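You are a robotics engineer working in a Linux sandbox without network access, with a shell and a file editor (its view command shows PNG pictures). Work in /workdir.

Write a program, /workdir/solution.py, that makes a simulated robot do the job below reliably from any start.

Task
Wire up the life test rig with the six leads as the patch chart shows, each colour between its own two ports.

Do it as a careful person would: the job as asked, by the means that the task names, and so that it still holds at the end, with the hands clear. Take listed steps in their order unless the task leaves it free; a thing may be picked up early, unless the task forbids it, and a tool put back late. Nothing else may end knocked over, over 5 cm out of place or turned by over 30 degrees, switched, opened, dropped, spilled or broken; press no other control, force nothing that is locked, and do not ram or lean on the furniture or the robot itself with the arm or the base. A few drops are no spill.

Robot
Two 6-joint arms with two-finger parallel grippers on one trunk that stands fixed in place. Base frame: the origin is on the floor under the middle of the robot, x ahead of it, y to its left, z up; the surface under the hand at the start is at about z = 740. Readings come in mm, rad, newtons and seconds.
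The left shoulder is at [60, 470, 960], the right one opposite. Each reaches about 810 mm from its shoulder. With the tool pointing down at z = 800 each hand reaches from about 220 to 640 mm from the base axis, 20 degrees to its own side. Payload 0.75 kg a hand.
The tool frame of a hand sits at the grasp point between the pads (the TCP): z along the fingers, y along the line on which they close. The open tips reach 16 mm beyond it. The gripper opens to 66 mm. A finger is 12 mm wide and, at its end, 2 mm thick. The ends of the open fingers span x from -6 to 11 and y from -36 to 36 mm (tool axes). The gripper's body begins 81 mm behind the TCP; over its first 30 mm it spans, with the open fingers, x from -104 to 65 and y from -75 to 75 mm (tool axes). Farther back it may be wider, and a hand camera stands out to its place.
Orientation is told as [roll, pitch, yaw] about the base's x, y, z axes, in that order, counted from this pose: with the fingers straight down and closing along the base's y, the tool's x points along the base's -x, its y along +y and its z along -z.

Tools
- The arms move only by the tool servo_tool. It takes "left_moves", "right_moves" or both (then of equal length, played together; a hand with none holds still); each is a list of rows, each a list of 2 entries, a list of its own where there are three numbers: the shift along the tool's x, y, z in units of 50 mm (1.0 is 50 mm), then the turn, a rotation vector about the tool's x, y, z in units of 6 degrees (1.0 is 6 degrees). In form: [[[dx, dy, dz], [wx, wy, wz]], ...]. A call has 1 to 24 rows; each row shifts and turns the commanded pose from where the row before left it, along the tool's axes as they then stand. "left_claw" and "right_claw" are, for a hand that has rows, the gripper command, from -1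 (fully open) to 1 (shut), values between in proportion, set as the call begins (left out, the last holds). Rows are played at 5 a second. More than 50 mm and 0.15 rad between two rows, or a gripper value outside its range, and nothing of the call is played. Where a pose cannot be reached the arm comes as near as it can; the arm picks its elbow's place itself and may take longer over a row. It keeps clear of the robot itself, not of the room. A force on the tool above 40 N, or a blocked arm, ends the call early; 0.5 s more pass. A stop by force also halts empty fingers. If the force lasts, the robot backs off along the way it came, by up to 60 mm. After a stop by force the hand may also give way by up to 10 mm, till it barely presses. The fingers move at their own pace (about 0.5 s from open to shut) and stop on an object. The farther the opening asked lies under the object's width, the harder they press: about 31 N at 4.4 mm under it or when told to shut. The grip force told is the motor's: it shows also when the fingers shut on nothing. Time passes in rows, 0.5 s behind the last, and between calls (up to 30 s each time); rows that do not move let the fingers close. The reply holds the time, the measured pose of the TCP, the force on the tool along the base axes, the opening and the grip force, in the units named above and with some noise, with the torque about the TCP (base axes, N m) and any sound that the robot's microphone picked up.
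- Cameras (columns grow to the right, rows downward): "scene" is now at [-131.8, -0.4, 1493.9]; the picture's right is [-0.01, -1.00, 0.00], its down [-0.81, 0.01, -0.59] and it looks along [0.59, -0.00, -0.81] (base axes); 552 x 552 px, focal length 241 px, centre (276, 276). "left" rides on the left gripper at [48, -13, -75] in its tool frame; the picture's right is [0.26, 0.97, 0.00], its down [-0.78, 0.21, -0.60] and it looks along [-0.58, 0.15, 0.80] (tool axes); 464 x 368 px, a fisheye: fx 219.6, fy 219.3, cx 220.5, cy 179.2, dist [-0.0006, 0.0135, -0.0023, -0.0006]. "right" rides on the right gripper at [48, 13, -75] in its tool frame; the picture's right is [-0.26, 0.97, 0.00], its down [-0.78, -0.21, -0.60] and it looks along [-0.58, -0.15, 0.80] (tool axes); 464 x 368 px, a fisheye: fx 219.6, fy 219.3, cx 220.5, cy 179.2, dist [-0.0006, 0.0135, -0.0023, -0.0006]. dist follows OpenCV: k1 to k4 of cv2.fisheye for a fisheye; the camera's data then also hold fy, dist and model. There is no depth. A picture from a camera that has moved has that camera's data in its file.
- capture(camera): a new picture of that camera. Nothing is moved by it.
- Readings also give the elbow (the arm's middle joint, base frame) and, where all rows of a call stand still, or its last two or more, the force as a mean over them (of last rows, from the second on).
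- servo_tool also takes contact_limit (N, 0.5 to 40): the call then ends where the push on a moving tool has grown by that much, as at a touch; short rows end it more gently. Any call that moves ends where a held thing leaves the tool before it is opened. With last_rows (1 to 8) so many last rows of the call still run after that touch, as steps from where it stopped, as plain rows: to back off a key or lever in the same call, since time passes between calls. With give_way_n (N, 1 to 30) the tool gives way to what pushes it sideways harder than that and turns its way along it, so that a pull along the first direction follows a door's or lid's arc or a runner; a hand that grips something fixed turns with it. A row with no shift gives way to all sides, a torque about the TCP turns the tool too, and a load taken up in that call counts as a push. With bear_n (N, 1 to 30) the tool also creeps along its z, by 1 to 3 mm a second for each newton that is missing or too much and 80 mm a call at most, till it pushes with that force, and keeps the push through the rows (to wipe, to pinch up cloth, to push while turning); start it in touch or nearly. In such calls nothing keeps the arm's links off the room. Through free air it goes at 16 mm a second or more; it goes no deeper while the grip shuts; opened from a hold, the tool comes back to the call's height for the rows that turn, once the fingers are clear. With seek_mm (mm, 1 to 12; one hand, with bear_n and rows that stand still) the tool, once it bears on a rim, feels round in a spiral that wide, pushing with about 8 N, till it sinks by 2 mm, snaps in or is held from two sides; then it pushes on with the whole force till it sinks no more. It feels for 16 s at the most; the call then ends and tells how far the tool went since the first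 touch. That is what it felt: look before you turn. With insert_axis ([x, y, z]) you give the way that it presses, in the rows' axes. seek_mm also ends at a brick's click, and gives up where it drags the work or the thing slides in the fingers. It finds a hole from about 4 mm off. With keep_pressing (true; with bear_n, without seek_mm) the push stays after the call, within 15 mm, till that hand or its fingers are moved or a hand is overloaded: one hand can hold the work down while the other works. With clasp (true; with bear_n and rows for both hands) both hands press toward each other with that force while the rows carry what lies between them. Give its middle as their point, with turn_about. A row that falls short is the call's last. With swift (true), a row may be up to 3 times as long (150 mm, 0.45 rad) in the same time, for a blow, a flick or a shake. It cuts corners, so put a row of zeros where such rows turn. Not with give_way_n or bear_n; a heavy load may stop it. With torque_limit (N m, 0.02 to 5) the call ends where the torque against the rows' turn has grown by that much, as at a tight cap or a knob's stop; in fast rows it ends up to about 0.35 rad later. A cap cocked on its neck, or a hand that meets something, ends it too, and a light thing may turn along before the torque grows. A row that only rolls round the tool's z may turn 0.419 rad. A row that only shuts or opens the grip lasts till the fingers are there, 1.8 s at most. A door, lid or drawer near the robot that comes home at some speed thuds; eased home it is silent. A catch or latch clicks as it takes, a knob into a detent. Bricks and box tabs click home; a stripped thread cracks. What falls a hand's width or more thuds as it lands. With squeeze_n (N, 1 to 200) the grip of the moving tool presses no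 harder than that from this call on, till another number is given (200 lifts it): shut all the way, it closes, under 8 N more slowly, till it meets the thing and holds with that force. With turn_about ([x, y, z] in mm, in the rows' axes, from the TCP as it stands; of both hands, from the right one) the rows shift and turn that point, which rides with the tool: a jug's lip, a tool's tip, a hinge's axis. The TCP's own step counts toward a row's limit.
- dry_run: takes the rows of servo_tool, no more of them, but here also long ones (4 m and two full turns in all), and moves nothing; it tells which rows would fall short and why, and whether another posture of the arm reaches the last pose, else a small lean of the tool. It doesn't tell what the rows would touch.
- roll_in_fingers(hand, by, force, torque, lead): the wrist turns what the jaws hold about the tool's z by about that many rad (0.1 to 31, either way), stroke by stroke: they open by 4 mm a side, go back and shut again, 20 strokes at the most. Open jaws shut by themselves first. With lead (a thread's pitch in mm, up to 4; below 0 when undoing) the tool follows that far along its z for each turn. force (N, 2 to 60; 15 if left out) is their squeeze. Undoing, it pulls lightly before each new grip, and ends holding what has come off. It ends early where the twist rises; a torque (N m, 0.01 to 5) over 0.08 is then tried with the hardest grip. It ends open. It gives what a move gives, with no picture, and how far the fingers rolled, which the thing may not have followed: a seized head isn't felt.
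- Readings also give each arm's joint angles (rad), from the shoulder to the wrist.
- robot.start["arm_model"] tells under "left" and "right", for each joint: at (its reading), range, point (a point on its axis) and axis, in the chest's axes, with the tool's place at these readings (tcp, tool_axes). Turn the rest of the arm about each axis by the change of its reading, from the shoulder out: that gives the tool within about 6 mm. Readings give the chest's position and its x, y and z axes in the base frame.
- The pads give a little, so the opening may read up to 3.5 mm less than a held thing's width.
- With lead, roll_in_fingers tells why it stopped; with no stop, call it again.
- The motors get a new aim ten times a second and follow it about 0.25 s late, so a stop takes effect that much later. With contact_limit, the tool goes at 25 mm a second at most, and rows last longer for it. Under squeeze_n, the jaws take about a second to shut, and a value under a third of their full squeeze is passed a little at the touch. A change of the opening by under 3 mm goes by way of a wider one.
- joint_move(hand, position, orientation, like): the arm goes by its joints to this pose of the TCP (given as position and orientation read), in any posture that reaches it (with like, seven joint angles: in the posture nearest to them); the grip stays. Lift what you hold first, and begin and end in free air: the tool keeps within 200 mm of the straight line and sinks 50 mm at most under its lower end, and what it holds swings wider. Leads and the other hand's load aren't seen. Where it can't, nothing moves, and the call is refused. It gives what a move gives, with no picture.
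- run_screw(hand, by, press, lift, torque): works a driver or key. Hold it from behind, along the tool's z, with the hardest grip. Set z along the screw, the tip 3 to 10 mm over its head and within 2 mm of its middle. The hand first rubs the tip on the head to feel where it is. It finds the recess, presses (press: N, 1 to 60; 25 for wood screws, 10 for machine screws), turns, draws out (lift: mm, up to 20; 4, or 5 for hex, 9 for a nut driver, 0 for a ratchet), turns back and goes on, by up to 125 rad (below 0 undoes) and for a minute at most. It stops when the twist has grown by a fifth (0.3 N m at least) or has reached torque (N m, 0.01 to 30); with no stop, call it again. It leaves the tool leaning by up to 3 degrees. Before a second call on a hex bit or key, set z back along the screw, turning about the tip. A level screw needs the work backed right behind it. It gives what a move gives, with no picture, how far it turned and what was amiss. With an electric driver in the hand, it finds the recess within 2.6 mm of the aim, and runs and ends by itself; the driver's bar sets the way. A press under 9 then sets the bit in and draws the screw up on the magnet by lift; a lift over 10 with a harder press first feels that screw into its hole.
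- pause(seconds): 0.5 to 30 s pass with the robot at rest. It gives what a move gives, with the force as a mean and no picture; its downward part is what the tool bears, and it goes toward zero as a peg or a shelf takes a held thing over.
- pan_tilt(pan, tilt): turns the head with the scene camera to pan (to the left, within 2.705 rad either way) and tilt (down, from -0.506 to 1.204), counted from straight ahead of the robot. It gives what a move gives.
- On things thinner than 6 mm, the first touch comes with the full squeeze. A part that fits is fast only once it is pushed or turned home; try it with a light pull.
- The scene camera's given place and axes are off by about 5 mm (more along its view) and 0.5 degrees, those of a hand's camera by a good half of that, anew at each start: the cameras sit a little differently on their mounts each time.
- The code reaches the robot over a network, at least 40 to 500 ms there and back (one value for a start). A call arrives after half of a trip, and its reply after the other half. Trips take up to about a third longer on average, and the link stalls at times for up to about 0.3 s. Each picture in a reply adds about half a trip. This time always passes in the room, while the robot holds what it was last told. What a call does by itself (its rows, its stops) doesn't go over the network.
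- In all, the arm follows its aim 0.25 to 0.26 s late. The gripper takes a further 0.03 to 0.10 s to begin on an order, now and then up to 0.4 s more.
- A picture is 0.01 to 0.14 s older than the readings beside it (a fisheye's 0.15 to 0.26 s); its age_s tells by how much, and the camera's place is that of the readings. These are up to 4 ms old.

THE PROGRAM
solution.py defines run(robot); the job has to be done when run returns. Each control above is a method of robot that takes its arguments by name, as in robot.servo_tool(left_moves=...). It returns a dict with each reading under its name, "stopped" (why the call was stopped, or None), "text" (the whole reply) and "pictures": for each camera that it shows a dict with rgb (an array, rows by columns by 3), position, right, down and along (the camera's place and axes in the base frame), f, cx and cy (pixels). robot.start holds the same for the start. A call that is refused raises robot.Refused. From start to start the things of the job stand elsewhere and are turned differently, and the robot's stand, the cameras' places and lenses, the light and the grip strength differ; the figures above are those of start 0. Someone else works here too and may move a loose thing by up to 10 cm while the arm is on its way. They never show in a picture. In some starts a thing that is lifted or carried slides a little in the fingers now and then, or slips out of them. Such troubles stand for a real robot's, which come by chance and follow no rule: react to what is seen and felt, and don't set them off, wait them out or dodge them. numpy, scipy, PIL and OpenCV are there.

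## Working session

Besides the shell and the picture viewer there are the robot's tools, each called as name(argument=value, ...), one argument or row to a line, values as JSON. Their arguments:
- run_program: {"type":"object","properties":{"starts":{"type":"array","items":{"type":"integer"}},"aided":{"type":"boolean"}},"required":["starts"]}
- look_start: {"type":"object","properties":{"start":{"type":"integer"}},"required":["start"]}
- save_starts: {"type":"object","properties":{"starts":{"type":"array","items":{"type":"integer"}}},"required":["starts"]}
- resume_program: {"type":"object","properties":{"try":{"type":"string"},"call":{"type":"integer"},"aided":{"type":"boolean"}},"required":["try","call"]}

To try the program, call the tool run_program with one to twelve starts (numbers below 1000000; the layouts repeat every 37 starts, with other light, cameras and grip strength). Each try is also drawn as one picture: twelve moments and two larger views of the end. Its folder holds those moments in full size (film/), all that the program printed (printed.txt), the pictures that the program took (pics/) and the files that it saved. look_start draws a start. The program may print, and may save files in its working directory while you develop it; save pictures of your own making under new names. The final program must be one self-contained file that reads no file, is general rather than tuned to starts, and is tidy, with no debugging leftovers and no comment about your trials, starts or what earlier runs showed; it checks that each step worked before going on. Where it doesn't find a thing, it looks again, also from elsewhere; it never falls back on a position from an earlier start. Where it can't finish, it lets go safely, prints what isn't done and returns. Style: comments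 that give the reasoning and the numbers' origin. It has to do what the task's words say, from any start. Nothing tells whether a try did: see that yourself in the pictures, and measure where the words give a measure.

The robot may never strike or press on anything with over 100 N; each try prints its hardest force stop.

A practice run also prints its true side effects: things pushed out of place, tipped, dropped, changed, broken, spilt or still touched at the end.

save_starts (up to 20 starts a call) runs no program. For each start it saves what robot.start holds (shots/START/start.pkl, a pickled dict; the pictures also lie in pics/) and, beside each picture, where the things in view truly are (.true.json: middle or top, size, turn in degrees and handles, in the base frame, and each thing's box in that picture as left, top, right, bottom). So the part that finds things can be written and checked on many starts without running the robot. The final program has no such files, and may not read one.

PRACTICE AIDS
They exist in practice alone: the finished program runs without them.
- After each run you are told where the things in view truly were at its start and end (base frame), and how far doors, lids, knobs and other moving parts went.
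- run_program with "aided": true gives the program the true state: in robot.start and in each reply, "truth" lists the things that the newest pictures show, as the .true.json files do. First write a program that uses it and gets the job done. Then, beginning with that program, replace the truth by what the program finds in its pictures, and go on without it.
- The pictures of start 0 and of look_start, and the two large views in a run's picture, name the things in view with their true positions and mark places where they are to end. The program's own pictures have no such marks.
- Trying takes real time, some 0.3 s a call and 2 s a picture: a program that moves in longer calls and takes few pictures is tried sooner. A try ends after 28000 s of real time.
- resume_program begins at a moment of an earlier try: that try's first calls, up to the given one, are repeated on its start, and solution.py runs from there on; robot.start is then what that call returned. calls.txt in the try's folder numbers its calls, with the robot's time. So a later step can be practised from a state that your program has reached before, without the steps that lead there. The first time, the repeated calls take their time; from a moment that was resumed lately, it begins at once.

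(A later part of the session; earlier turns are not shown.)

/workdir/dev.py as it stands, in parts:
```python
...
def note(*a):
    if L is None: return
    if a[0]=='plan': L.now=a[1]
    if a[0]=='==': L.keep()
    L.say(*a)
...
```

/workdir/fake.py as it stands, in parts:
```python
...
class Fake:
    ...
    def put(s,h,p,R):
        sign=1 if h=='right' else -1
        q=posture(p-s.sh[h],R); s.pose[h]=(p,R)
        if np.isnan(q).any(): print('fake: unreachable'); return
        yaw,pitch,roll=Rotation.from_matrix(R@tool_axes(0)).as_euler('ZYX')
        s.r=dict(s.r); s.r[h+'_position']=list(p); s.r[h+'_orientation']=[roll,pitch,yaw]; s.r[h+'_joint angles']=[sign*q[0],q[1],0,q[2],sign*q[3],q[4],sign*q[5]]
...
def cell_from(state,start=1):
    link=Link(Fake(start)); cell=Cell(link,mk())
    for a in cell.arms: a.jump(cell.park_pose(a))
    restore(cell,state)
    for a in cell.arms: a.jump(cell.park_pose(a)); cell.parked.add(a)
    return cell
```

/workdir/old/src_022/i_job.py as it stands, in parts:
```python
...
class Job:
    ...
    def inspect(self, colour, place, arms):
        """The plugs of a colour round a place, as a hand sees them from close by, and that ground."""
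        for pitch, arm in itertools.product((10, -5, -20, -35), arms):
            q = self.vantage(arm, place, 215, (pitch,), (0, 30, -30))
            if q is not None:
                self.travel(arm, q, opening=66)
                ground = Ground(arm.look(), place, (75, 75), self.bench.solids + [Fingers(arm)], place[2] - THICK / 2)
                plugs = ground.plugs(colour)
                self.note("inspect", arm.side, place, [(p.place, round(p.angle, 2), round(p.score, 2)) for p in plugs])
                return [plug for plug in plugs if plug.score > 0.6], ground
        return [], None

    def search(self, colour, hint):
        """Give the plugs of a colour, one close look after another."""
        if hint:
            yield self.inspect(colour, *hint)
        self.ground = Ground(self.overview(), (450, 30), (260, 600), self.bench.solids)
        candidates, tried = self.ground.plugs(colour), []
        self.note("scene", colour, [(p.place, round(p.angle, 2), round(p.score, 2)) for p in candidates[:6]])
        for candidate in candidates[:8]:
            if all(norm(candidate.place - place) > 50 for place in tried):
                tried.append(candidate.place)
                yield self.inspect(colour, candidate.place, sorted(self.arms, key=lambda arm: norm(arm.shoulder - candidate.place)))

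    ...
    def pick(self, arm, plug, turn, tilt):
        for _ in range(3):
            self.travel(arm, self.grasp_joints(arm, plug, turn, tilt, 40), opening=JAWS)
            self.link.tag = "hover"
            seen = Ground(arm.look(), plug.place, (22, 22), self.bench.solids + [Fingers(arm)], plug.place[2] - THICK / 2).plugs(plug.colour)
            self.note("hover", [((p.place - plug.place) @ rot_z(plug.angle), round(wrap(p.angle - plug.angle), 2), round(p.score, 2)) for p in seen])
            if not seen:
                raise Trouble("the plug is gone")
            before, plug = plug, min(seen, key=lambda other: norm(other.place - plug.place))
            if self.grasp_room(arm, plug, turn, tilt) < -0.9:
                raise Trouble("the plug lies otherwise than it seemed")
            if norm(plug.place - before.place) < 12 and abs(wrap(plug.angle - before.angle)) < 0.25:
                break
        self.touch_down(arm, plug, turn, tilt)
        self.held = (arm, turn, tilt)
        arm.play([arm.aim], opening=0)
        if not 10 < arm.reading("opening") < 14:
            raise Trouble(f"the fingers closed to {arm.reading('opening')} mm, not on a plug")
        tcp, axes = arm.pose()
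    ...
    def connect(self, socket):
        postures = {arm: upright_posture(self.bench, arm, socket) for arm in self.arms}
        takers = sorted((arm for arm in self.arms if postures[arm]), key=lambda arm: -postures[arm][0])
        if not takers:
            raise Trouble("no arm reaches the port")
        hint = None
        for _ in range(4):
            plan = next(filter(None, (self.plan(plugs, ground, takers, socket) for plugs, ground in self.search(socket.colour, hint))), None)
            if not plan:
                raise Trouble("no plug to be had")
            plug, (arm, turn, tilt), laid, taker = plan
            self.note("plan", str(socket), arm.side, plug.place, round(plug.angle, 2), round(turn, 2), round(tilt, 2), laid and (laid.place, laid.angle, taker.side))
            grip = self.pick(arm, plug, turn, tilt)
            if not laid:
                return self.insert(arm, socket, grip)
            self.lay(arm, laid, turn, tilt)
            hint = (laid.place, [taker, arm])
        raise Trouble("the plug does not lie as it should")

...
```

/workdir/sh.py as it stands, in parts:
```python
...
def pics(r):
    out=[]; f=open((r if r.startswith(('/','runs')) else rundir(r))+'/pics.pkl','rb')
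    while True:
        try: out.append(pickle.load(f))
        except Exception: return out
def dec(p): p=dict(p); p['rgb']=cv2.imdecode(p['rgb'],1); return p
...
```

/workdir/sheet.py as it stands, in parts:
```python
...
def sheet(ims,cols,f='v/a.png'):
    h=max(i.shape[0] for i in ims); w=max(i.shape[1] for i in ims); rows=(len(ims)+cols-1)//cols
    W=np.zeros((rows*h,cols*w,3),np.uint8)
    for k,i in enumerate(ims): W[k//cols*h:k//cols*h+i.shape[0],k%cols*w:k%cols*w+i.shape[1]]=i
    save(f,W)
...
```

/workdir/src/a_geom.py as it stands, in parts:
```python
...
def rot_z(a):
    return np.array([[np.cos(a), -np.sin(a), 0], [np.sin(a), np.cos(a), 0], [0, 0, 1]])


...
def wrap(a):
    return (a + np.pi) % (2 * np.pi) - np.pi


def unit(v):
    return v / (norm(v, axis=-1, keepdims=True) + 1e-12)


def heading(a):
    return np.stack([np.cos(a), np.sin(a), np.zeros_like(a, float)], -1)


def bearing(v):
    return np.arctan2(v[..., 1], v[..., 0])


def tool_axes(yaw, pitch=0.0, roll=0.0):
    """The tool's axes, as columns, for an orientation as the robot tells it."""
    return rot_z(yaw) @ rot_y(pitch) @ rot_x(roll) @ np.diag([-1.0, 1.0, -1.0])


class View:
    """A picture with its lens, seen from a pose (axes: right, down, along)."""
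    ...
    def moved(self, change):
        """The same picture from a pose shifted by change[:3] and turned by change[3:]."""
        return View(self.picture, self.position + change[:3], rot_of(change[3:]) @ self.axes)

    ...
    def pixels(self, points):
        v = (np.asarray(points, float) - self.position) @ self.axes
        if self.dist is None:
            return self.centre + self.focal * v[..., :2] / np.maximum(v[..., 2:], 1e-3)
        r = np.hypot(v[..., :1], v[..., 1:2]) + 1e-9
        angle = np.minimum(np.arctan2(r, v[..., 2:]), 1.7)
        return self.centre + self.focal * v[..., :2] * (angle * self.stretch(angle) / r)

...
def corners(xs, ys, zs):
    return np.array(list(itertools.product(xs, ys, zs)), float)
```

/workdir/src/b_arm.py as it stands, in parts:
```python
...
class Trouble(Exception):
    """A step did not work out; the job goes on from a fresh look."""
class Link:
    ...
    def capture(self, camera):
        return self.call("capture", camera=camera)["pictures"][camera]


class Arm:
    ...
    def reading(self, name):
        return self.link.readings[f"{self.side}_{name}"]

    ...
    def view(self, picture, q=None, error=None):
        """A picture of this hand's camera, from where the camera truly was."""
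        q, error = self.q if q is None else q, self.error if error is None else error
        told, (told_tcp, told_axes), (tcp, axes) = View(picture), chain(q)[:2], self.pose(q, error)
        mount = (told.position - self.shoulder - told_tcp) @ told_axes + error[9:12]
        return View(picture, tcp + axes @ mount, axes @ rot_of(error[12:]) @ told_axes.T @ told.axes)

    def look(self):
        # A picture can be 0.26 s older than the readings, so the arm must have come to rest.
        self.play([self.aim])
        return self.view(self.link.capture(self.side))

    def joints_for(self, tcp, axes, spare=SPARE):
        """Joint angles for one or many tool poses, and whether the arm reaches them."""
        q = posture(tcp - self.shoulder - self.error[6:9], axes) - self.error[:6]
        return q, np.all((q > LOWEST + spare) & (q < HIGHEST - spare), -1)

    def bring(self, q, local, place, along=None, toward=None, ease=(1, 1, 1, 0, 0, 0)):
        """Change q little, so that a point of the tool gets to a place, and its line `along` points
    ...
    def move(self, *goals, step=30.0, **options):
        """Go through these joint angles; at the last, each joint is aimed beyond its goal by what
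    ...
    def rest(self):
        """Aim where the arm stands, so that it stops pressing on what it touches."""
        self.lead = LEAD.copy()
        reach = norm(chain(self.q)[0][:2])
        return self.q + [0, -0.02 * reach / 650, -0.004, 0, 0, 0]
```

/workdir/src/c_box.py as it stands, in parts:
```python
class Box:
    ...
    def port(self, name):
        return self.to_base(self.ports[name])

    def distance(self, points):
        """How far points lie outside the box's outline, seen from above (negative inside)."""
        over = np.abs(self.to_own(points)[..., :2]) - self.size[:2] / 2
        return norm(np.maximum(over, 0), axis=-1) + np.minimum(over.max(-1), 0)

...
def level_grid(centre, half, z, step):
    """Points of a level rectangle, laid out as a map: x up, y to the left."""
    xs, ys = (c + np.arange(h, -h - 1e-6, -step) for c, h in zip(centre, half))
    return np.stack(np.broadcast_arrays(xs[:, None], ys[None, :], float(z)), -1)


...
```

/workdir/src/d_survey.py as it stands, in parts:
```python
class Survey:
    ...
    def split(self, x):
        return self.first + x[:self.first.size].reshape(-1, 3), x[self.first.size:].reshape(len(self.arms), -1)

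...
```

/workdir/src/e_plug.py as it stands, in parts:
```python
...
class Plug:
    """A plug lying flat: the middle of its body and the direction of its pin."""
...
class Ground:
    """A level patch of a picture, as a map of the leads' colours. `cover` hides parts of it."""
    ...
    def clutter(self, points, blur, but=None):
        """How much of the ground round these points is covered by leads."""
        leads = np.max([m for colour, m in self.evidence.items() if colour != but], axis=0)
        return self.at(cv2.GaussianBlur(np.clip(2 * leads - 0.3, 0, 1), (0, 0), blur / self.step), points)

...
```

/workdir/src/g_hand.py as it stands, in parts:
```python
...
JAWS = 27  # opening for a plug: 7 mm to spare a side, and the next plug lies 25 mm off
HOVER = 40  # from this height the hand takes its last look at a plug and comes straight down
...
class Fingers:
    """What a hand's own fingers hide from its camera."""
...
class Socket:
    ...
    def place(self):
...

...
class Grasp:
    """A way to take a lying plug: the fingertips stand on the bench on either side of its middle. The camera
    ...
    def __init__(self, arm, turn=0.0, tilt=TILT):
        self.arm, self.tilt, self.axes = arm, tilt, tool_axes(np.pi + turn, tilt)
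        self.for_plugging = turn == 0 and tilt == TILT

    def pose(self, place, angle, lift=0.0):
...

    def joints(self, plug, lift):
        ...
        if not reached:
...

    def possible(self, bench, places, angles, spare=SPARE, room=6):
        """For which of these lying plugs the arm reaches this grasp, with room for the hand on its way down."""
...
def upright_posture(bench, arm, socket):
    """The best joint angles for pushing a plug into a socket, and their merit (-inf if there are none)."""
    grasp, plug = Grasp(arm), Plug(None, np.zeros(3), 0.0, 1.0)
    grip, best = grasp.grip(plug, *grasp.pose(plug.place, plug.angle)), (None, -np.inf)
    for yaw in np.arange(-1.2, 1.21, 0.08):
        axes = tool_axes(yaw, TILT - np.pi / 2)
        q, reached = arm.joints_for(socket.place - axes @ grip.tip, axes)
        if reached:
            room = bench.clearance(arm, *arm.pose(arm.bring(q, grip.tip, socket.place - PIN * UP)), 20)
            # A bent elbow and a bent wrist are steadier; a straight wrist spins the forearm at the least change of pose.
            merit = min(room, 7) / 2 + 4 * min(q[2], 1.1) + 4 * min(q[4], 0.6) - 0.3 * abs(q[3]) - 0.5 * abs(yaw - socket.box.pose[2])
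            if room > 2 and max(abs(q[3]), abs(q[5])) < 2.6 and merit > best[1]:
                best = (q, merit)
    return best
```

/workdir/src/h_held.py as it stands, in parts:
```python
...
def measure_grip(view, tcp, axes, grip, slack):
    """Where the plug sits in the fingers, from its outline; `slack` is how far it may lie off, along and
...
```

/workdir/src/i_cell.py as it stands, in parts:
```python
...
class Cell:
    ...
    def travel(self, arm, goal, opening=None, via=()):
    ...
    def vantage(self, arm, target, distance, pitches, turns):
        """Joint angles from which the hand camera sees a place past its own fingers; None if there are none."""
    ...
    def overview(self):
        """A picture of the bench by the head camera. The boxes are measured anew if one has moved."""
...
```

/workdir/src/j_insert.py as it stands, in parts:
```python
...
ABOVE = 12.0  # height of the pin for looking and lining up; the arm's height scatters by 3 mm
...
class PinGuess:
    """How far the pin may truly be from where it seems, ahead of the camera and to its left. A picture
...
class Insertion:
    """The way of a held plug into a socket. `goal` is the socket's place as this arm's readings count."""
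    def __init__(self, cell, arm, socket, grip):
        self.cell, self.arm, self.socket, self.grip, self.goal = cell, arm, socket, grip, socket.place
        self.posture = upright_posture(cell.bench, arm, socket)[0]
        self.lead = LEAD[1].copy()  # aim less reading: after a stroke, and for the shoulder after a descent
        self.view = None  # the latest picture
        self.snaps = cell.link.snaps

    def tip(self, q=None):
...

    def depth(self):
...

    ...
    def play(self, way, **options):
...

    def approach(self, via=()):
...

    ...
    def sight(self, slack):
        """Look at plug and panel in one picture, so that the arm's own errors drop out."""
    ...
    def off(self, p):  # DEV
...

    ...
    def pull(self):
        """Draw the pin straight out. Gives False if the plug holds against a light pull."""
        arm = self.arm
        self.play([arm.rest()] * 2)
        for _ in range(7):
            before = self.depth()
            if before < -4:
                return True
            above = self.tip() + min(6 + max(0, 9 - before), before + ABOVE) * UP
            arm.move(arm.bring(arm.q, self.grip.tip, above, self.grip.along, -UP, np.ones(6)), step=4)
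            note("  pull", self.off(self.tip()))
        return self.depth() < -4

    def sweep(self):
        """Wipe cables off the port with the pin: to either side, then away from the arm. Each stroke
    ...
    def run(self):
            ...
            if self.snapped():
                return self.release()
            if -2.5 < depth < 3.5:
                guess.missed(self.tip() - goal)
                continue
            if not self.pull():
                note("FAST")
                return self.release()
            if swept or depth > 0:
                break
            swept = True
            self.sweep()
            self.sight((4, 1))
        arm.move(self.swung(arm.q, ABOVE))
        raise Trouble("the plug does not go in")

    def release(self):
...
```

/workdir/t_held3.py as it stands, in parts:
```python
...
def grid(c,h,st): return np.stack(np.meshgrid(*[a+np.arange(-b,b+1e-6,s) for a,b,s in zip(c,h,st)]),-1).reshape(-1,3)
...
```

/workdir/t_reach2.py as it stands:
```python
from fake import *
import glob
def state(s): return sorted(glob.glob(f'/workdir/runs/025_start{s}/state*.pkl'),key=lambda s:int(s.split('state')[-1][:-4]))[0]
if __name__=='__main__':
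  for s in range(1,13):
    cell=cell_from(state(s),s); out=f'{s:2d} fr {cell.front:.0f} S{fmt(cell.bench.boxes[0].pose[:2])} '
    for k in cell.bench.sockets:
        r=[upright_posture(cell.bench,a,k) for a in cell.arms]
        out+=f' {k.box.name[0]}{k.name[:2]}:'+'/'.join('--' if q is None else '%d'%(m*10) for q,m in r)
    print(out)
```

```bash
cd /workdir; python - <<'E'
def sub(f,a,b):
    s=open(f).read(); assert s.count(a)==1,(f,a,s.count(a)); open(f,'w').write(s.replace(a,b))
f='src/j_insert.py'
sub(f,'''        for _ in range(7):
            before = self.depth()
            if before < -4:
                return True
            above = self.tip() + min(6 + max(0, 9 - before), before + ABOVE) * UP
            arm.move(arm.bring(arm.q, self.grip.tip, above, self.grip.along, -UP, np.ones(6)), step=4)
            note("  pull", self.off(self.tip()))
        return self.depth() < -4
''','''        # An aim 26 mm above the soft arm pulls with 10 to 15 N.
        for _ in range(3):
            if self.depth() > -4:
                above = np.r_[self.tip()[:2], self.goal[2] + ABOVE]
                arm.move(arm.bring(arm.q, self.grip.tip, above, self.grip.along, -UP, np.ones(6)), step=6)
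                note("  pull", self.off(self.tip()))
        return self.depth() < 8
''')
sub(f,'''            if swept or depth > 0:
                break
            swept = True
            self.sweep()
            self.sight((4, 1))
''','''            if swept or depth > PIN + 4:
                break
            # Neither on the panel nor home: a cable lies under the pin or under the body.
            self.sweep()
            self.sight((5, 1))
            swept, guess = True, PinGuess(self.tip() - self.view.position)
''')
E
cat > src/k_job.py <<'E'
# ---------------------------------------------------------------------------
# The job. A lead is lifted whole by one plug, so that it comes free of the
# others, and let down where its second plug will be easy to take. Its rear
# port is served first and each box by the arm on its side: then no hand has to
# reach under or over a cable that is already in.
# ---------------------------------------------------------------------------
CABLE = 400.0
HANG = 455.0  # height of the hand at which the second plug swings 6 cm above the bench
TAUT = 385.0  # from the hand to the second plug, when it begins to follow
TETHER = 270.0  # how far from a seated plug its twin is carried or laid, so that the cable stays slack
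WIDTH = 420.0  # other people's things begin 48 cm to either side of the rig's middle


class Job:
    def __init__(self, cell):
        self.cell, self.bench, self.arms = cell, cell.bench, cell.arms
        self.ground = None  # the bench as the head camera last saw it
        self.shunned = []  # places at which a plug could not be taken, or was laid in vain

    def sockets(self, colour, filled):
        return [s for s in self.bench.sockets if s.colour == colour and s.filled == filled]

    def room(self, places):
        return np.min([box.distance(places) for box in self.bench.boxes], axis=0)

    def shunning(self, places):
        return sum(norm(places - place, axis=-1) < 25 for place in self.shunned)

    def floor(self):
        """A grid of the places on the bench where leads may be put."""
        near, far = self.cell.front + 40, self.bench.chart[0] - 40
        middle = np.mean([box.pose[1] for box in self.bench.boxes])
        return level_grid(((near + far) / 2, middle), ((far - near) / 2, WIDTH), TABLE + THICK / 2, 20.0)

    # ---- which port, by which arm ----

    def takers(self, socket, first=None):
        """The arms that reach a socket: `first`, or else the one on its box's side, ahead of the other."""
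        first = first or min(self.arms, key=lambda arm: abs(arm.shoulder[1] - socket.box.pose[1] + np.mean([box.pose[1] for box in self.bench.boxes])))
        return sorted((arm for arm in self.arms if upright_posture(self.bench, arm, socket)[0] is not None), key=lambda arm: arm is not first)

    def course(self, colour):
        """The lead's empty sockets in the order in which they are served, each with its arm."""
        front = min(self.bench.boxes, key=lambda box: box.pose[0])
        both = [s for s in self.bench.sockets if s.colour == colour]
        rear = [s for s in both if s.box is not front] or both
        # A lead between the rear boxes goes to the arm that does the better at its worse end, far end first.
        arm = self.takers(rear[0])[:1] if len(rear) == 1 else [max(self.arms, key=lambda a: min(upright_posture(self.bench, a, s)[1] for s in rear))]
        order = sorted(self.sockets(colour, False), key=lambda s: (s.box is front, -norm(s.place - arm[0].shoulder) if arm else 0))
        course = [(socket, self.takers(socket, *arm)) for socket in order]
        if not all(arms for _, arms in course):
            raise Trouble("no arm reaches the port")
        return [(socket, arms[0]) for socket, arms in course]

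    def order(self):
        """The leads from the middle of the rear row outward, so that each hand works away from its finished cables."""
        rear = sorted(self.bench.boxes, key=lambda box: box.pose[0])[1:]
        middle = np.mean([box.pose[1] for box in rear])
        ends = {}
        for socket in self.bench.sockets:
            ends.setdefault(socket.colour, []).extend([socket.place[1] - middle] * (socket.box in rear))
        return sorted(ends, key=lambda colour: (len(ends[colour]) < 2, sum(ends[colour]) > 0, abs(sum(ends[colour]))))

    # ---- finding a plug ----

    def inspect(self, colour, place, arms):
        """The plugs of a colour round a place, as a hand sees them from close by, and that ground."""
        for pitch, arm in itertools.product((10, -5, -20, -35), arms):
            q = self.cell.vantage(arm, place, 215, (pitch,), (0, 30, -30))
            if q is not None:
                self.cell.travel(arm, q, opening=66)
                tag("inspect")
                ground = Ground(arm.look(), place, (85, 85), self.bench.solids + [Fingers(arm)])
                plugs = ground.plugs(colour)
                note("inspect", arm.side, place, [(p.place[:2], p.angle, p.score) for p in plugs])
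                return [plug for plug in plugs if plug.score > 0.6 and self.room(plug.place) > 3], ground
        return [], None

    def search(self, colour, hint):
        """Give the plugs of a colour, one close look after another."""
        if hint and not self.cell.jolted:
            yield self.inspect(colour, *hint)
        self.ground = Ground(self.cell.overview(), (450, 30), (260, 600), self.bench.solids)
        candidates, tried = [plug for plug in self.ground.plugs(colour) if self.room(plug.place) > 0], []
        note("scene", colour, [(p.place[:2], p.angle, p.score) for p in candidates[:5]])
        for candidate in sorted(candidates, key=lambda plug: 0.05 * self.shunning(plug.place) - plug.score):
            near = all(norm(candidate.place - s.place) < CABLE for s in self.sockets(colour, True))
            if near and len(tried) < 4 and all(norm(candidate.place - place) > 50 for place in tried):
                tried.append(candidate.place)
                yield self.inspect(colour, candidate.place, sorted(self.arms, key=lambda arm: norm(arm.shoulder - candidate.place)))

    # ---- planning ----

    def givers(self, plug):
        """The grasps in which a plug can be lifted at all, the most upright first."""
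        grasps = [Grasp(arm, turn, rad(tilt)) for tilt in (10, -10, 25, -25, 37, -37) for turn in (0, np.pi) for arm in self.arms]
        return ([grasp for grasp in grasps if grasp.possible(self.bench, [plug.place], [plug.angle])[0]]
                or [grasp for grasp in grasps if grasp.possible(self.bench, [plug.place], [plug.angle], SPARE / 3, 0)[0]])

    def chances(self, arm, grid, angles):
        """How likely an arm can take a plug to a port, for each place of a grid and each angle at which the
        plug is meant to lie. When it is let go, the cable shifts it by some 10 mm and turns it by up to half a radian."""
        places, turns = np.repeat(grid[:, :, None], len(angles), 2), np.broadcast_to(angles, (*grid.shape[:2], len(angles)))
        fits = Grasp(arm).possible(self.bench, places.reshape(-1, 3), turns.ravel()).reshape(turns.shape)
        return places, turns, ndimage.gaussian_filter(fits * 1.0, (0.6, 0.6, 1.5), mode=("nearest", "nearest", "wrap"))

    def staging(self, plug, givers, taker):
        """Where to lay a plug so that the taker can bring it to a port. Gives the grasp for carrying it there
        and the plug as it is to lie, or None."""
        places, turns, chances = self.chances(taker, self.floor(), np.arange(-np.pi, np.pi, np.pi / 12))
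        tips = places + (BODY / 2 + PIN) * heading(turns)
        room = np.minimum(self.room(places), self.room(tips))
        free = (room > 18) & (tips[..., 0] > self.cell.front + 25)
        cost = (700 * (1 - chances) + 2 * np.maximum(55 - room, 0) + 0.1 * norm(places - plug.place, axis=-1)
                + 900 * self.ground.clutter(places, 20, plug.colour) + 300 * self.shunning(places))
        # The cable turns a plug till the pin points away from where it comes from.
        anchors = self.sockets(plug.colour, True)
        for anchor in anchors:
            free &= norm(places - anchor.place, axis=-1) < TETHER
            cost += 120 * wrap(turns - bearing(places - anchor.place)) ** 2
        if not anchors:
            for length in (60, 130, 200):
                behind = places - length * heading(turns)
                cost += 60 * (self.room(behind) < 5) + 60 * (behind[..., 0] < self.cell.front + 10)
        order = np.argsort(np.where(free, cost, np.inf), axis=None)[:min(2500, free.sum())]
        places, turns, cost = places.reshape(-1, 3)[order], turns.ravel()[order], cost.ravel()[order]
        least, best = np.inf, None
        for k, grasp in enumerate(givers):
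            worth = np.flatnonzero(cost < least)
            fits = worth[grasp.possible(self.bench, places[worth], turns[worth], room=10)]
            if len(fits):
                # Spinning the wrist twists the cable.
                spin = np.abs(grasp.arm.joints_for(*grasp.pose(places[fits], turns[fits]))[0] - grasp.joints(plug, 0))[:, 5]
                total = cost[fits] + (6 if anchors else 1) * spin ** 2 + 3 * k
                if total.min() < least:
                    i = fits[total.argmin()]
                    least, best = total.min(), (grasp, Plug(plug.colour, places[i], turns[i], 1.0))
        note("staging", least)
        return best

    def landing(self, colour, arm, start, cost):
        """The best place to let down the second plug of a lead that hangs over `start`, given a cost for each place."""
        places = self.floor()
        reach = norm((places - arm.shoulder)[..., :2], axis=-1)
        # It swings and lands up to 4 cm off, and on its way it must not catch on a box.
        passing = np.min([self.room(start + (places - start) * t) for t in np.linspace(0.2, 1, 9)], axis=0)
        cost = (cost + 5 * np.maximum(75 - self.room(places), 0) + 4 * np.maximum(self.cell.front + 85 - places[..., 0], 0)
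                + 900 * self.ground.clutter(places, 30, colour) + 2 * np.maximum(-passing, 0) + 5 * np.maximum(reach - 640, 0))
        note("landing", cost.min())
        return places.reshape(-1, 3)[cost.argmin()]

    def landing_for_port(self, colour, arm, start, socket, taker):
        """Where the second plug is best left while the first goes into a socket, for the taker to fetch it."""
        places, turns, chances = self.chances(taker, self.floor(), np.arange(-np.pi, np.pi, np.pi / 12))
        out = (places[:, :, 0] - socket.place) * [1, 1, 0]
        angle = np.abs(wrap(turns - bearing(out)[..., None])).argmin(-1)
        cost = 700 * (1 - np.take_along_axis(chances, angle[..., None], -1)[..., 0])
        cost += 6 * np.maximum(norm(out, axis=-1) - 300, 0) + 1.5 * np.maximum(250 - norm(out, axis=-1), 0)
        # The cable is to run neither under the hand nor over another box.
        back = bearing(-arm.pose(upright_posture(self.bench, arm, socket)[0])[1][:, 2])
        cost += 200 * np.maximum(0.9 - np.abs(wrap(bearing(out) - back)), 0)
        for t in (0.4, 0.6, 0.8):
            cost += 25 * sum(box.distance(socket.place + t * out) < 0 for box in self.bench.boxes if box is not socket.box)
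        return self.landing(colour, arm, start, cost)

    def landing_behind(self, arm, start, laid):
        """Where the second plug is best left when the first is to lie like this: with the cable straight behind."""
        out = self.floor() - laid.place
        cost = 150 * wrap(bearing(-out) - laid.angle) ** 2 + 0.8 * np.abs(norm(out, axis=-1) - 330)
        return self.landing(laid.colour, arm, start, cost + 100 * np.maximum(1 - self.room(laid.place + out / 2) / 20, 0))

    def plan(self, plugs, ground, taker):
        """Choose a plug and a grasp. Gives them with the plug as it is to be laid first, or with None to go straight on."""
        options = []
        for plug in plugs:
            beside = plug.place + corners((-12, -4, 4), (-13, -9, 0, 9, 13), (0,)) @ rot_z(plug.angle).T
            cost = 3 * (1 - plug.score) + 5 * ground.clutter(beside, 2, plug.colour).mean() + 0.8 * self.shunning(plug.place)
            direct = Grasp(taker).possible(self.bench, [plug.place], [plug.angle], SPARE / 2, 4)[0]
            options += [(cost, plug, True)] * bool(direct) + [(cost + 1.5, plug, False)]
        for _, plug, direct in sorted(options, key=lambda option: option[0]):
            staged = (Grasp(taker), None) if direct else self.staging(plug, self.givers(plug), taker)
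            if staged:
                return plug, *staged
        return None

    # ---- taking, carrying and laying ----

    def touch_down(self, grasp, plug):
        """Lower the fingertips on to the bench, so that their height is certain, and stop pressing.
        Gives how far above the bench they stand."""
        arm = grasp.arm
        stopped = arm.move(grasp.joints(plug, 20), step=15) or arm.move(grasp.joints(plug, 8), step=15)
        if not stopped and (arm.pose()[0] - grasp.pose(plug.place, plug.angle)[0])[2] < 14:
            arm.move(grasp.joints(plug, -6), step=5)
        arm.play([arm.rest()])
        miss = arm.pose()[0] - grasp.pose(plug.place, plug.angle)[0]
        note("touch", miss @ rot_z(plug.angle))
        return miss[2]

    def pick(self, grasp, plug):
        """Take a plug. Gives the grip, or None if it will do for carrying only."""
        arm, doubted = grasp.arm, self.shunning(plug.place)
        self.shunned.append(plug.place)
        for _ in range(3):
            self.cell.travel(arm, grasp.joints(plug, HOVER), opening=JAWS)
            tag("hover")
            seen = Ground(arm.look(), plug.place, (22, 22), self.bench.solids + [Fingers(arm)]).plugs(plug.colour)
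            note("hover", [(((p.place - plug.place) @ rot_z(plug.angle))[:2], wrap(p.angle - plug.angle), p.score) for p in seen])
            # Glare can hide a plug from so close; if it was found here twice, the fingers will tell.
            if not seen and not doubted:
                raise Trouble("the plug is gone")
            before, plug = plug, min(seen or [plug], key=lambda other: norm(other.place - plug.place))
            if not grasp.possible(self.bench, [plug.place], [plug.angle], 0, -3)[0]:
                raise Trouble("the plug lies otherwise than it seemed")
            if norm(plug.place - before.place) < 12 and abs(wrap(plug.angle - before.angle)) < 0.25:
                break
        height = self.touch_down(grasp, plug)
        # The bench's height is known to 3 mm; a cable is 4 mm thick, and another plug 13.
        if height > 9:
            arm.move(grasp.joints(plug, HOVER), step=15)
            raise Trouble("something lies under the fingers")
        arm.play([arm.aim], opening=0)
        # The pads give by 1 mm on a plug. A cable beside it adds 4 mm, and is left lying if the fingers
        # close higher up; a plug on its edge measures 17 mm.
        firm = 10 < arm.reading("opening") < 14 and height < 5
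        if arm.reading("opening") >= 14:
            arm.play([arm.aim], opening=JAWS)
            arm.move(grasp.joints(plug, 14), step=15)
            arm.move(grasp.joints(plug, height + 5), step=5)
            arm.play([arm.aim], opening=0)
        if not 10 < arm.reading("opening") < 18.5:
            width = arm.reading("opening")
            arm.play([arm.aim], opening=JAWS)
            arm.move(grasp.joints(plug, HOVER), step=15)
            raise Trouble(f"the fingers closed to {width} mm, not on a plug")
        self.shunned.pop()
        self.cell.held = grasp
        if not (firm and grasp.for_plugging):
            return None
        grip = grasp.grip(plug, *arm.pose())
        tag("grip", grip)
        first = grip  # DEV
        grip, contrast = measure_grip(arm.look(), *arm.pose(), grip, (6, 3.5))
        note("grip", first.tip, grip.tip, grip.along, contrast)
        return grip

    def hang(self, place):
        """Hold the lead up so that its second plug hangs over a place."""
        grasp = self.cell.held
        arm, out = grasp.arm, (place - grasp.arm.shoulder) * [1, 1, 0]
        # The stiff cable bows out from the plug's tail: away from the arm, or toward it if the camera is on that side.
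        reach = np.clip(norm(out) - (75 if grasp.turn == 0 else -25), 240, 590)
        for pitch in (-0.5, -0.7, -0.9, -1.1):
            q, reached = arm.joints_for(np.r_[(arm.shoulder + reach * unit(out))[:2], TABLE + HANG], tool_axes(bearing(out), pitch), SPARE / 2)
            if reached:
                return self.cell.travel(arm, q)
        raise Trouble("the lead cannot be lifted here")

    def paying_out(self, start, landing, end):
        """Lift the whole lead where it lies and carry it over a landing place. Gives the way on to above
        `end`, along which the second plug touches down and is drawn straight."""
        way = unit((end - landing) * [1, 1, 0])
        self.hang(start)
        self.hang(landing - 25 * way)
        tag("hang")  # DEV
        self.cell.link.capture("scene")  # DEV
        tcp, last = self.cell.held.arm.pose()[0], norm((end - landing)[:2])
        bow = (tcp - landing + 25 * way) * [1, 1, 0]
        return [landing + length * way + bow * (1 - length / last) + UP * max(np.sqrt(max(TAUT ** 2 - length ** 2, 0)) - 25, CRUISE - TABLE)
                for length in np.linspace(25, last, 4)]

    def overhead(self, anchor, end, beyond=0.0):
        """Places on an arch over the lead's seated plug. Carried along it, the cable is lifted clear and
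        cannot catch on the other plugs. By going `beyond` the end, its slack falls away from the arm."""
        arm = self.cell.held.arm
        aside = np.cross(UP, unit((end - anchor.place) * [1, 1, 0]))
        places = np.linspace(arm.pose()[0], end + beyond * aside * np.sign(aside @ (end - arm.shoulder)), 6)[1:] * [1, 1, 0]
        if self.room(places).min() > 20:
            return []
        heights = np.sqrt(np.maximum(TETHER ** 2 - norm((places - anchor.place)[:, :2], axis=1) ** 2, 0))
        return list(places + UP * np.maximum(anchor.place[2] + BODY + heights, CRUISE)[:, None])

    def lay(self, laid):
        grasp = self.cell.held
        arm, anchors, start = grasp.arm, self.sockets(laid.colour, True), grasp.arm.pose()[0]
        self.shunned.append(laid.place)
        via = self.overhead(anchors[0], laid.place) if anchors else self.paying_out(start, self.landing_behind(arm, start, laid), laid.place)
        # Coming in along the pin draws the cable straight, so that it does not turn the plug afterwards.
        behind = Plug(laid.colour, laid.place - 45 * heading(laid.angle), laid.angle, 1.0)
        first = behind if grasp.possible(self.bench, [behind.place], [behind.angle], room=12)[0] else laid
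        self.cell.travel(arm, grasp.joints(first, HOVER), via=via[:-1])
        self.touch_down(grasp, laid)
        arm.play([arm.aim], opening=JAWS)
        self.cell.held = None
        self.shunned.pop()
        arm.move(grasp.joints(laid, HOVER), step=15)

    def lay_ready(self, colour, taker):
        """Lay the held plug where the taker can grip it afresh. Gives where to look for it."""
        grasp = self.cell.held
        plan = self.staging(Plug(colour, grasp.arm.pose()[0], 0.0, 1.0), [grasp], taker)
        if not plan:
            raise Trouble("no room to lay the plug")
        note("lay", plan[1].place[:2], plan[1].angle)
        self.lay(plan[1])
        return plan[1].place, [taker, grasp.arm]

    def let_go(self, colour):
        """Free the hand after trouble. Gives where to look for the plug, if it was laid down in good order."""
        for _ in range(2):
            if self.cell.held and self.cell.held.arm.reading("opening") > 8:
                try:
                    return self.lay_ready(colour, self.cell.held.arm)
                except Trouble as trouble:
                    note("TROUBLE laying", trouble)
        if self.cell.held:
            arm, self.cell.held = self.cell.held.arm, None
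            arm.play([arm.rest()], opening=JAWS)
        return None

    # ---- the whole ----

    def advance(self, colour, hint):
        """Plug in one plug of a lead, or lay it ready. Gives where to look next, if that is known."""
        for plugs, ground in self.search(colour, hint):
            (socket, taker), *later = self.course(colour)
            plan = self.plan(plugs, ground, taker)
            if plan:
                break
        else:
            raise Trouble("no plug to be had")
        plug, grasp, laid = plan
        note("plan", str(socket), grasp.arm.side, plug.place[:2], plug.angle, grasp.tilt, laid and (laid.place[:2], laid.angle, taker.side))
        grip = self.pick(grasp, plug)
        if laid:
            self.lay(laid)
            return laid.place, [taker, grasp.arm]
        if not grip:
            return self.lay_ready(colour, taker)
        if later:
            landing = self.landing_for_port(colour, taker, plug.place, socket, later[0][1])
            note("land at", landing)
            via, hint = self.paying_out(plug.place, landing, socket.place), (landing, [later[0][1], taker])
        else:
            via, hint = self.overhead(self.sockets(colour, True)[0], socket.place, 55), None
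        insertion = Insertion(self.cell, taker, socket, grip)
        note("insert", insertion.posture)
        insertion.approach(via)
        insertion.run()
        return hint

    def wire(self, colour):
        hint, troubles = None, 0
        self.shunned = []
        for _ in range(12):
            if not self.sockets(colour, False) or troubles > 4:
                return
            note("==", colour)
            try:
                hint = self.advance(colour, hint)
            except Trouble as trouble:
                note("TROUBLE", trouble)
                troubles += 1
                hint = self.let_go(colour)

    def work(self):
        for _ in range(2):
            for colour in self.order():
                self.wire(colour)
        self.cell.overview()
E
python - <<'E'
def sub(f,a,b):
    s=open(f).read(); assert s.count(a)==1,(f,a,s.count(a)); open(f,'w').write(s.replace(a,b))
sub('/workdir/src/g_hand.py',"self.arm, self.tilt, self.axes = arm, tilt, tool_axes(np.pi + turn, tilt)","self.arm, self.turn, self.tilt, self.axes = arm, turn, tilt, tool_axes(np.pi + turn, tilt)")
sub('/workdir/src/k_job.py',"""                spin = np.abs(grasp.arm.joints_for(*grasp.pose(places[fits], turns[fits]))[0] - grasp.joints(plug, 0))[:, 5]
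""","""                now = grasp.arm.q if self.cell.held else grasp.joints(plug, 0)
                spin = np.abs(grasp.arm.joints_for(*grasp.pose(places[fits], turns[fits]))[0] - now)[:, 5]
""")
E
cat > t_smoke.py <<'E'
from t_reach2 import *
from sh import pics,dec,sheet
import time,sys
class LL:
    def say(s,*a):
        if V: print('   ',*map(fmt,a))
    def keep(s): pass
V=len(sys.argv)>2
dev.L=LL(); ims=[]
COL=dict(red=(255,0,0),green=(0,255,0),blue=(60,120,255),yellow=(255,255,0),white=(255,255,255),black=(0,0,0))
for s in map(int,sys.argv[1].split(',')):
    cell=cell_from(state(s),s); job=Job(cell); cell.link.capture=lambda c:None
    P=[p for p in pics(f'25_{s}') if p['cam']=='scene']; v=View(dec(P[1])).moved(cell.head_shift)
    job.ground=Ground(v,(450,30),(260,600),cell.bench.solids)
    g=level_grid((450,60),(270,620),TABLE+5,2.0); im=np.ascontiguousarray(cv2.remap(v.rgb,v.pixels(g).astype(np.float32),None,cv2.INTER_CUBIC))
    px=lambda p:(int((680-p[1])/2),int((720-p[0])/2))
    def arrow(p,a,c,t=2): cv2.arrowedLine(im,px(p-20*heading(a)),px(p+25*heading(a)),COL[c],t)
    lay0=job.lay
    for col in job.order():
        t=time.process_time(); c0=cell.link.readings['clock']; out=f'{s} {col}'
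        pl=job.ground.plugs(col)[:2]
        try:
          for step in range(5):
            if not job.sockets(col,False): break
            (socket,taker),*later=job.course(col)
            plan=job.plan(pl,job.ground,taker)
            if not plan: out+=' NONE'; break
            plug,grasp,laid=plan
            cell.travel(grasp.arm,grasp.joints(plug,HOVER),opening=JAWS); job.touch_down(grasp,plug); grasp.arm.play([grasp.arm.aim],opening=0); cell.held=grasp
            grip=grasp.grip(plug,*grasp.arm.pose())
            if laid:
                if not job.sockets(col,True): cv2.circle(im,px(job.landing_behind(grasp.arm,plug.place,laid)),4,COL[col],1)
                job.lay(laid); pl=[laid]; out+=f' | {grasp.arm.side[0]} t{grasp.turn:.0f} {grasp.tilt:.1f} lay {fmt(laid.place[:2])} {laid.angle:.1f}'; arrow(laid.place,laid.angle,col,1); continue
            if later:
                landing=job.landing_for_port(col,taker,plug.place,socket,later[0][1]); via=job.paying_out(plug.place,landing,socket.place)
                pl=[Plug(col,landing,bearing(landing-socket.place),1)]; arrow(landing,pl[0].angle,col); out+=f' land {fmt(landing[:2])} d{norm((landing-socket.place)[:2]):.0f}'
            else: via=job.overhead(job.sockets(col,True)[0],socket.place,55)
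            miss=sum(taker.passing(taker.q,p) is None for p in via)
            ins=Insertion(cell,taker,socket,grip); ins.sight=lambda s:None
            ins.approach(via); ins.release(); out+=f' | {taker.side[0]} {socket.box.name[0]}{socket.name}'+(f' miss{miss}' if miss else '')
        except Trouble as e: out+=f' TROUBLE {e}'; job.let_go(col)
        print(out,'cpu %.1f sim %.0f'%(time.process_time()-t,cell.link.readings['clock']-c0),flush=True)
    ims.append(im)
sheet(ims,2)
E
python t_smoke.py 1,7,9,12
```

```text
1 black | r t3 0.6 lay (269 186) -1.6 land (349 386) d388 | l cCOM | l bNEG cpu 8.9 sim 59
1 white land (329 -254) d294 | r c1 | r sC cpu 3.6 sim 35
1 yellow | l t3 0.6 lay (329 -154) 2.1 land (469 -354) d299 | r c2 | r sA cpu 8.5 sim 75
1 blue | l t0 -0.4 lay (329 -134) 2.1 land (489 -354) d256 | r c3 | r sB cpu 9.1 sim 64
1 red land (469 446) d286 | l bPOS | l sFEED cpu 5.8 sim 34
1 green | r t3 0.6 lay (269 186) -1.6 land (489 466) d258 | l bEARTH | l sEARTH cpu 12.2 sim 72
7 black | r t0 0.2 lay (264 -363) -3.1 land (564 -243) d294 | r bNEG | r t0 0.2 lay (564 -203) -1.3 | r t0 0.2 lay (564 -203) -1.3 | r t0 0.2 lay (564 -203) -1.3 cpu 19.4 sim 50
7 white land (464 -403) d305 | r c1 | r sC cpu 4.7 sim 33
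7 yellow NONE cpu 5.4 sim 0
7 blue NONE cpu 5.5 sim 0
7 red land (284 317) d300 | l bPOS | l sFEED cpu 4.5 sim 41
7 green NONE cpu 6.3 sim 0
9 black | l t3 -0.6 lay (350 456) 2.1 land (410 316) d291 | l cCOM | l t0 0.2 lay (290 176) 1.6 | l bNEG cpu 12.0 sim 65
9 white | r t0 0.2 lay (410 -264) 2.6 land (330 -244) d306 | r c1 | r sC cpu 6.2 sim 48
9 yellow | l t0 0.2 lay (290 -24.0) 1.8 land (370 -304) d299 | r c2 | r sA cpu 7.5 sim 60
9 blue | l t0 0.2 lay (290 -24.0) 1.8 land (330 -304) d285 | r c3 | r sB cpu 7.0 sim 60
9 red land (530 496) d299 | l bPOS | l sFEED cpu 4.0 sim 37
9 green NONE cpu 7.1 sim 0
12 black | r t3 -0.6 lay (340 152) 1.3 land (480 312) d274 | l cCOM | l t0 0.2 lay (340 132) 1.6 | l bNEG cpu 10.4 sim 64
12 white land (420 -228) d305 | r c1 | r t0 0.6 lay (360 132) 1.3 | l sC cpu 5.9 sim 57
12 yellow | l t0 -0.2 lay (340 -68) 2.4 land (440 -268) d293 | r c2 | r sA cpu 5.1 sim 54
12 blue | l t0 -0.6 lay (340 -148) 2.4 land (440 -308) d293 | r c3 | r sB cpu 6.0 sim 63
12 red land (380 432) d297 | l bPOS | l sFEED cpu 4.2 sim 33
12 green | r t0 0.6 lay (340 152) 1.3 land (420 512) d301 | l bEARTH | l sEARTH cpu 9.6 sim 63
```

```bash
cd /workdir; python - <<'E'
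def sub(f,a,b):
    s=open(f).read(); assert s.count(a)==1,(f,a,s.count(a)); open(f,'w').write(s.replace(a,b))
f='src/k_job.py'
s=open(f).read()
a=s.index("    def takers(self"); b=s.index("    # ---- finding a plug")
s=s[:a]+'''    def course(self, colour):
        """The lead's empty sockets in the order in which they are served, each with its arm: the one on
        the side of the lead's rear box (of the narrower, if it has two), wherever that reaches."""
        front, *rear = sorted(self.bench.boxes, key=lambda box: box.pose[0])
        home = min((s.box for s in self.bench.sockets if s.colour == colour), key=lambda box: (box is front, box.size[1]))
        arms = self.arms if home.pose[1] == max(box.pose[1] for box in rear) else self.arms[::-1]
        course = []
        for socket in sorted(self.sockets(colour, False), key=lambda s: (s.box is front, -norm(s.place - arms[0].shoulder))):
            able = [arm for arm in arms if upright_posture(self.bench, arm, socket) is not None]
            if not able:
                raise Trouble("no arm reaches the port")
            course.append((socket, able[0]))
        return course

    def order(self):
        """The leads from the middle of the rear row outward, so that each hand works away from its finished cables."""
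        rear = sorted(self.bench.boxes, key=lambda box: box.pose[0])[1:]
        middle = np.mean([box.pose[1] for box in rear])
        ends = {}
        for socket in self.bench.sockets:
            ends.setdefault(socket.colour, []).extend([socket.place[1] - middle] * (socket.box in rear))
        return sorted(ends, key=lambda colour: (len(ends[colour]) < 2, sum(ends[colour]) > 0, abs(sum(ends[colour]))))

'''+s[b:]
a=s.index("        order = np.argsort(np.where(free, cost"); b=s.index('        note("staging"')
s=s[:a]+'''        free &= chances > 0.05
        places, turns, cost = places[free], turns[free], cost[free]
        least, best = np.inf, None
        for k, grasp in enumerate(givers):
            q, reached = grasp.arm.joints_for(*grasp.pose(places, turns))
            # Spinning the wrist twists the cable.
            spin = q[:, 5] - (grasp.arm.q if self.cell.held else grasp.joints(plug, 0))[5]
            total = np.where(reached, cost + (6 if anchors else 1) * spin ** 2 + 3 * k, np.inf)
            worth = np.argsort(total)[:min(300, np.sum(total < least))]
            fits = worth[grasp.possible(self.bench, places[worth], turns[worth], room=10)]
            if len(fits):
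                least, best = total[fits[0]], (grasp, Plug(plug.colour, places[fits[0]], turns[fits[0]], 1.0))
'''+s[b:]
s=s.replace("upright_posture(self.bench, arm, socket)[0])[1]","upright_posture(self.bench, arm, socket))[1]").replace("cost += 6 * np.maximum(norm(out, axis=-1) - 300, 0)","cost += 9 * np.maximum(norm(out, axis=-1) - 310, 0)")
open(f,'w').write(s)
sub('src/j_insert.py',"upright_posture(cell.bench, arm, socket)[0]","upright_posture(cell.bench, arm, socket)")
sub('src/g_hand.py','''pushing a plug into a socket, and their merit (-inf if there are none)."""''','''pushing a plug into a socket; None if there are none."""''')
sub('src/g_hand.py',"                best = (q, merit)\n    return best","                best = (q, merit)\n    return best[0]")
E
python t_smoke.py 1,7,9,12
```

```text
1 black | r t3 0.6 lay (269 186) -1.6 land (369 286) d289 | l cCOM | l t0 0.2 lay (349 246) -2.6 | l bNEG cpu 10.1 sim 67
1 white land (329 -274) d311 | r c1 | r sC cpu 4.0 sim 35
1 yellow | l t3 0.6 lay (329 -154) 2.1 land (469 -354) d299 | r c2 | r sA cpu 8.3 sim 75
1 blue | l t0 -0.4 lay (329 -134) 2.1 land (489 -354) d256 | r c3 | r sB cpu 9.1 sim 64
1 red land (489 466) d304 | l bPOS | l sFEED cpu 4.6 sim 35
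1 green | r t3 0.6 lay (269 186) -1.6 land (489 466) d258 | l bEARTH | l sEARTH cpu 10.0 sim 72
7 black NONE cpu 4.2 sim 0
7 white land (284 -363) d309 | r c1 | r sC cpu 3.3 sim 29
7 yellow | l t0 0.2 lay (304 177) 1.0 land (264 -363) d285 | r c2 | r sA cpu 6.5 sim 68
7 blue | l t0 0.2 lay (304 177) 1.0 land (264 -383) d267 | r c3 | r sB cpu 7.3 sim 68
7 red land (284 317) d300 | l bPOS | l sFEED cpu 3.0 sim 41
7 green NONE cpu 4.9 sim 0
9 black | l t3 -0.6 lay (350 456) 2.1 land (410 316) d291 | l cCOM | l t0 0.2 lay (290 176) 1.6 | l bNEG cpu 5.8 sim 65
9 white | r t0 0.2 lay (410 -264) 2.6 land (330 -244) d306 | r c1 | r sC cpu 3.6 sim 48
9 yellow | l t0 0.2 lay (290 -24.0) 1.8 land (330 -284) d303 | r c2 | r sA cpu 4.4 sim 60
9 blue | l t0 0.2 lay (290 -24.0) 1.8 land (330 -304) d285 | r c3 | r sB cpu 5.4 sim 60
9 red land (530 496) d299 | l bPOS | l sFEED cpu 3.7 sim 37
9 green | r t0 0.2 lay (330 -164) -1.3 land (350 456) d268 | l bEARTH | l sEARTH cpu 8.1 sim 65
12 black | r t3 -0.6 lay (340 152) 1.3 land (440 332) d310 | l cCOM | l t0 0.2 lay (340 132) 1.6 | l bNEG cpu 9.2 sim 64
12 white land (380 -208) d315 | r c1 | r sC cpu 2.5 sim 34
12 yellow | l t0 -0.2 lay (340 -68) 2.4 land (440 -288) d310 | r c2 | r sA cpu 4.2 sim 56
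12 blue | l t0 -0.6 lay (340 -148) 2.4 land (440 -308) d293 | r c3 | r sB cpu 4.9 sim 63
12 red land (380 432) d297 | l bPOS | l sFEED cpu 3.7 sim 33
12 green | r t0 0.6 lay (340 152) 1.3 land (440 532) d306 | l bEARTH | l sEARTH cpu 6.9 sim 64
```

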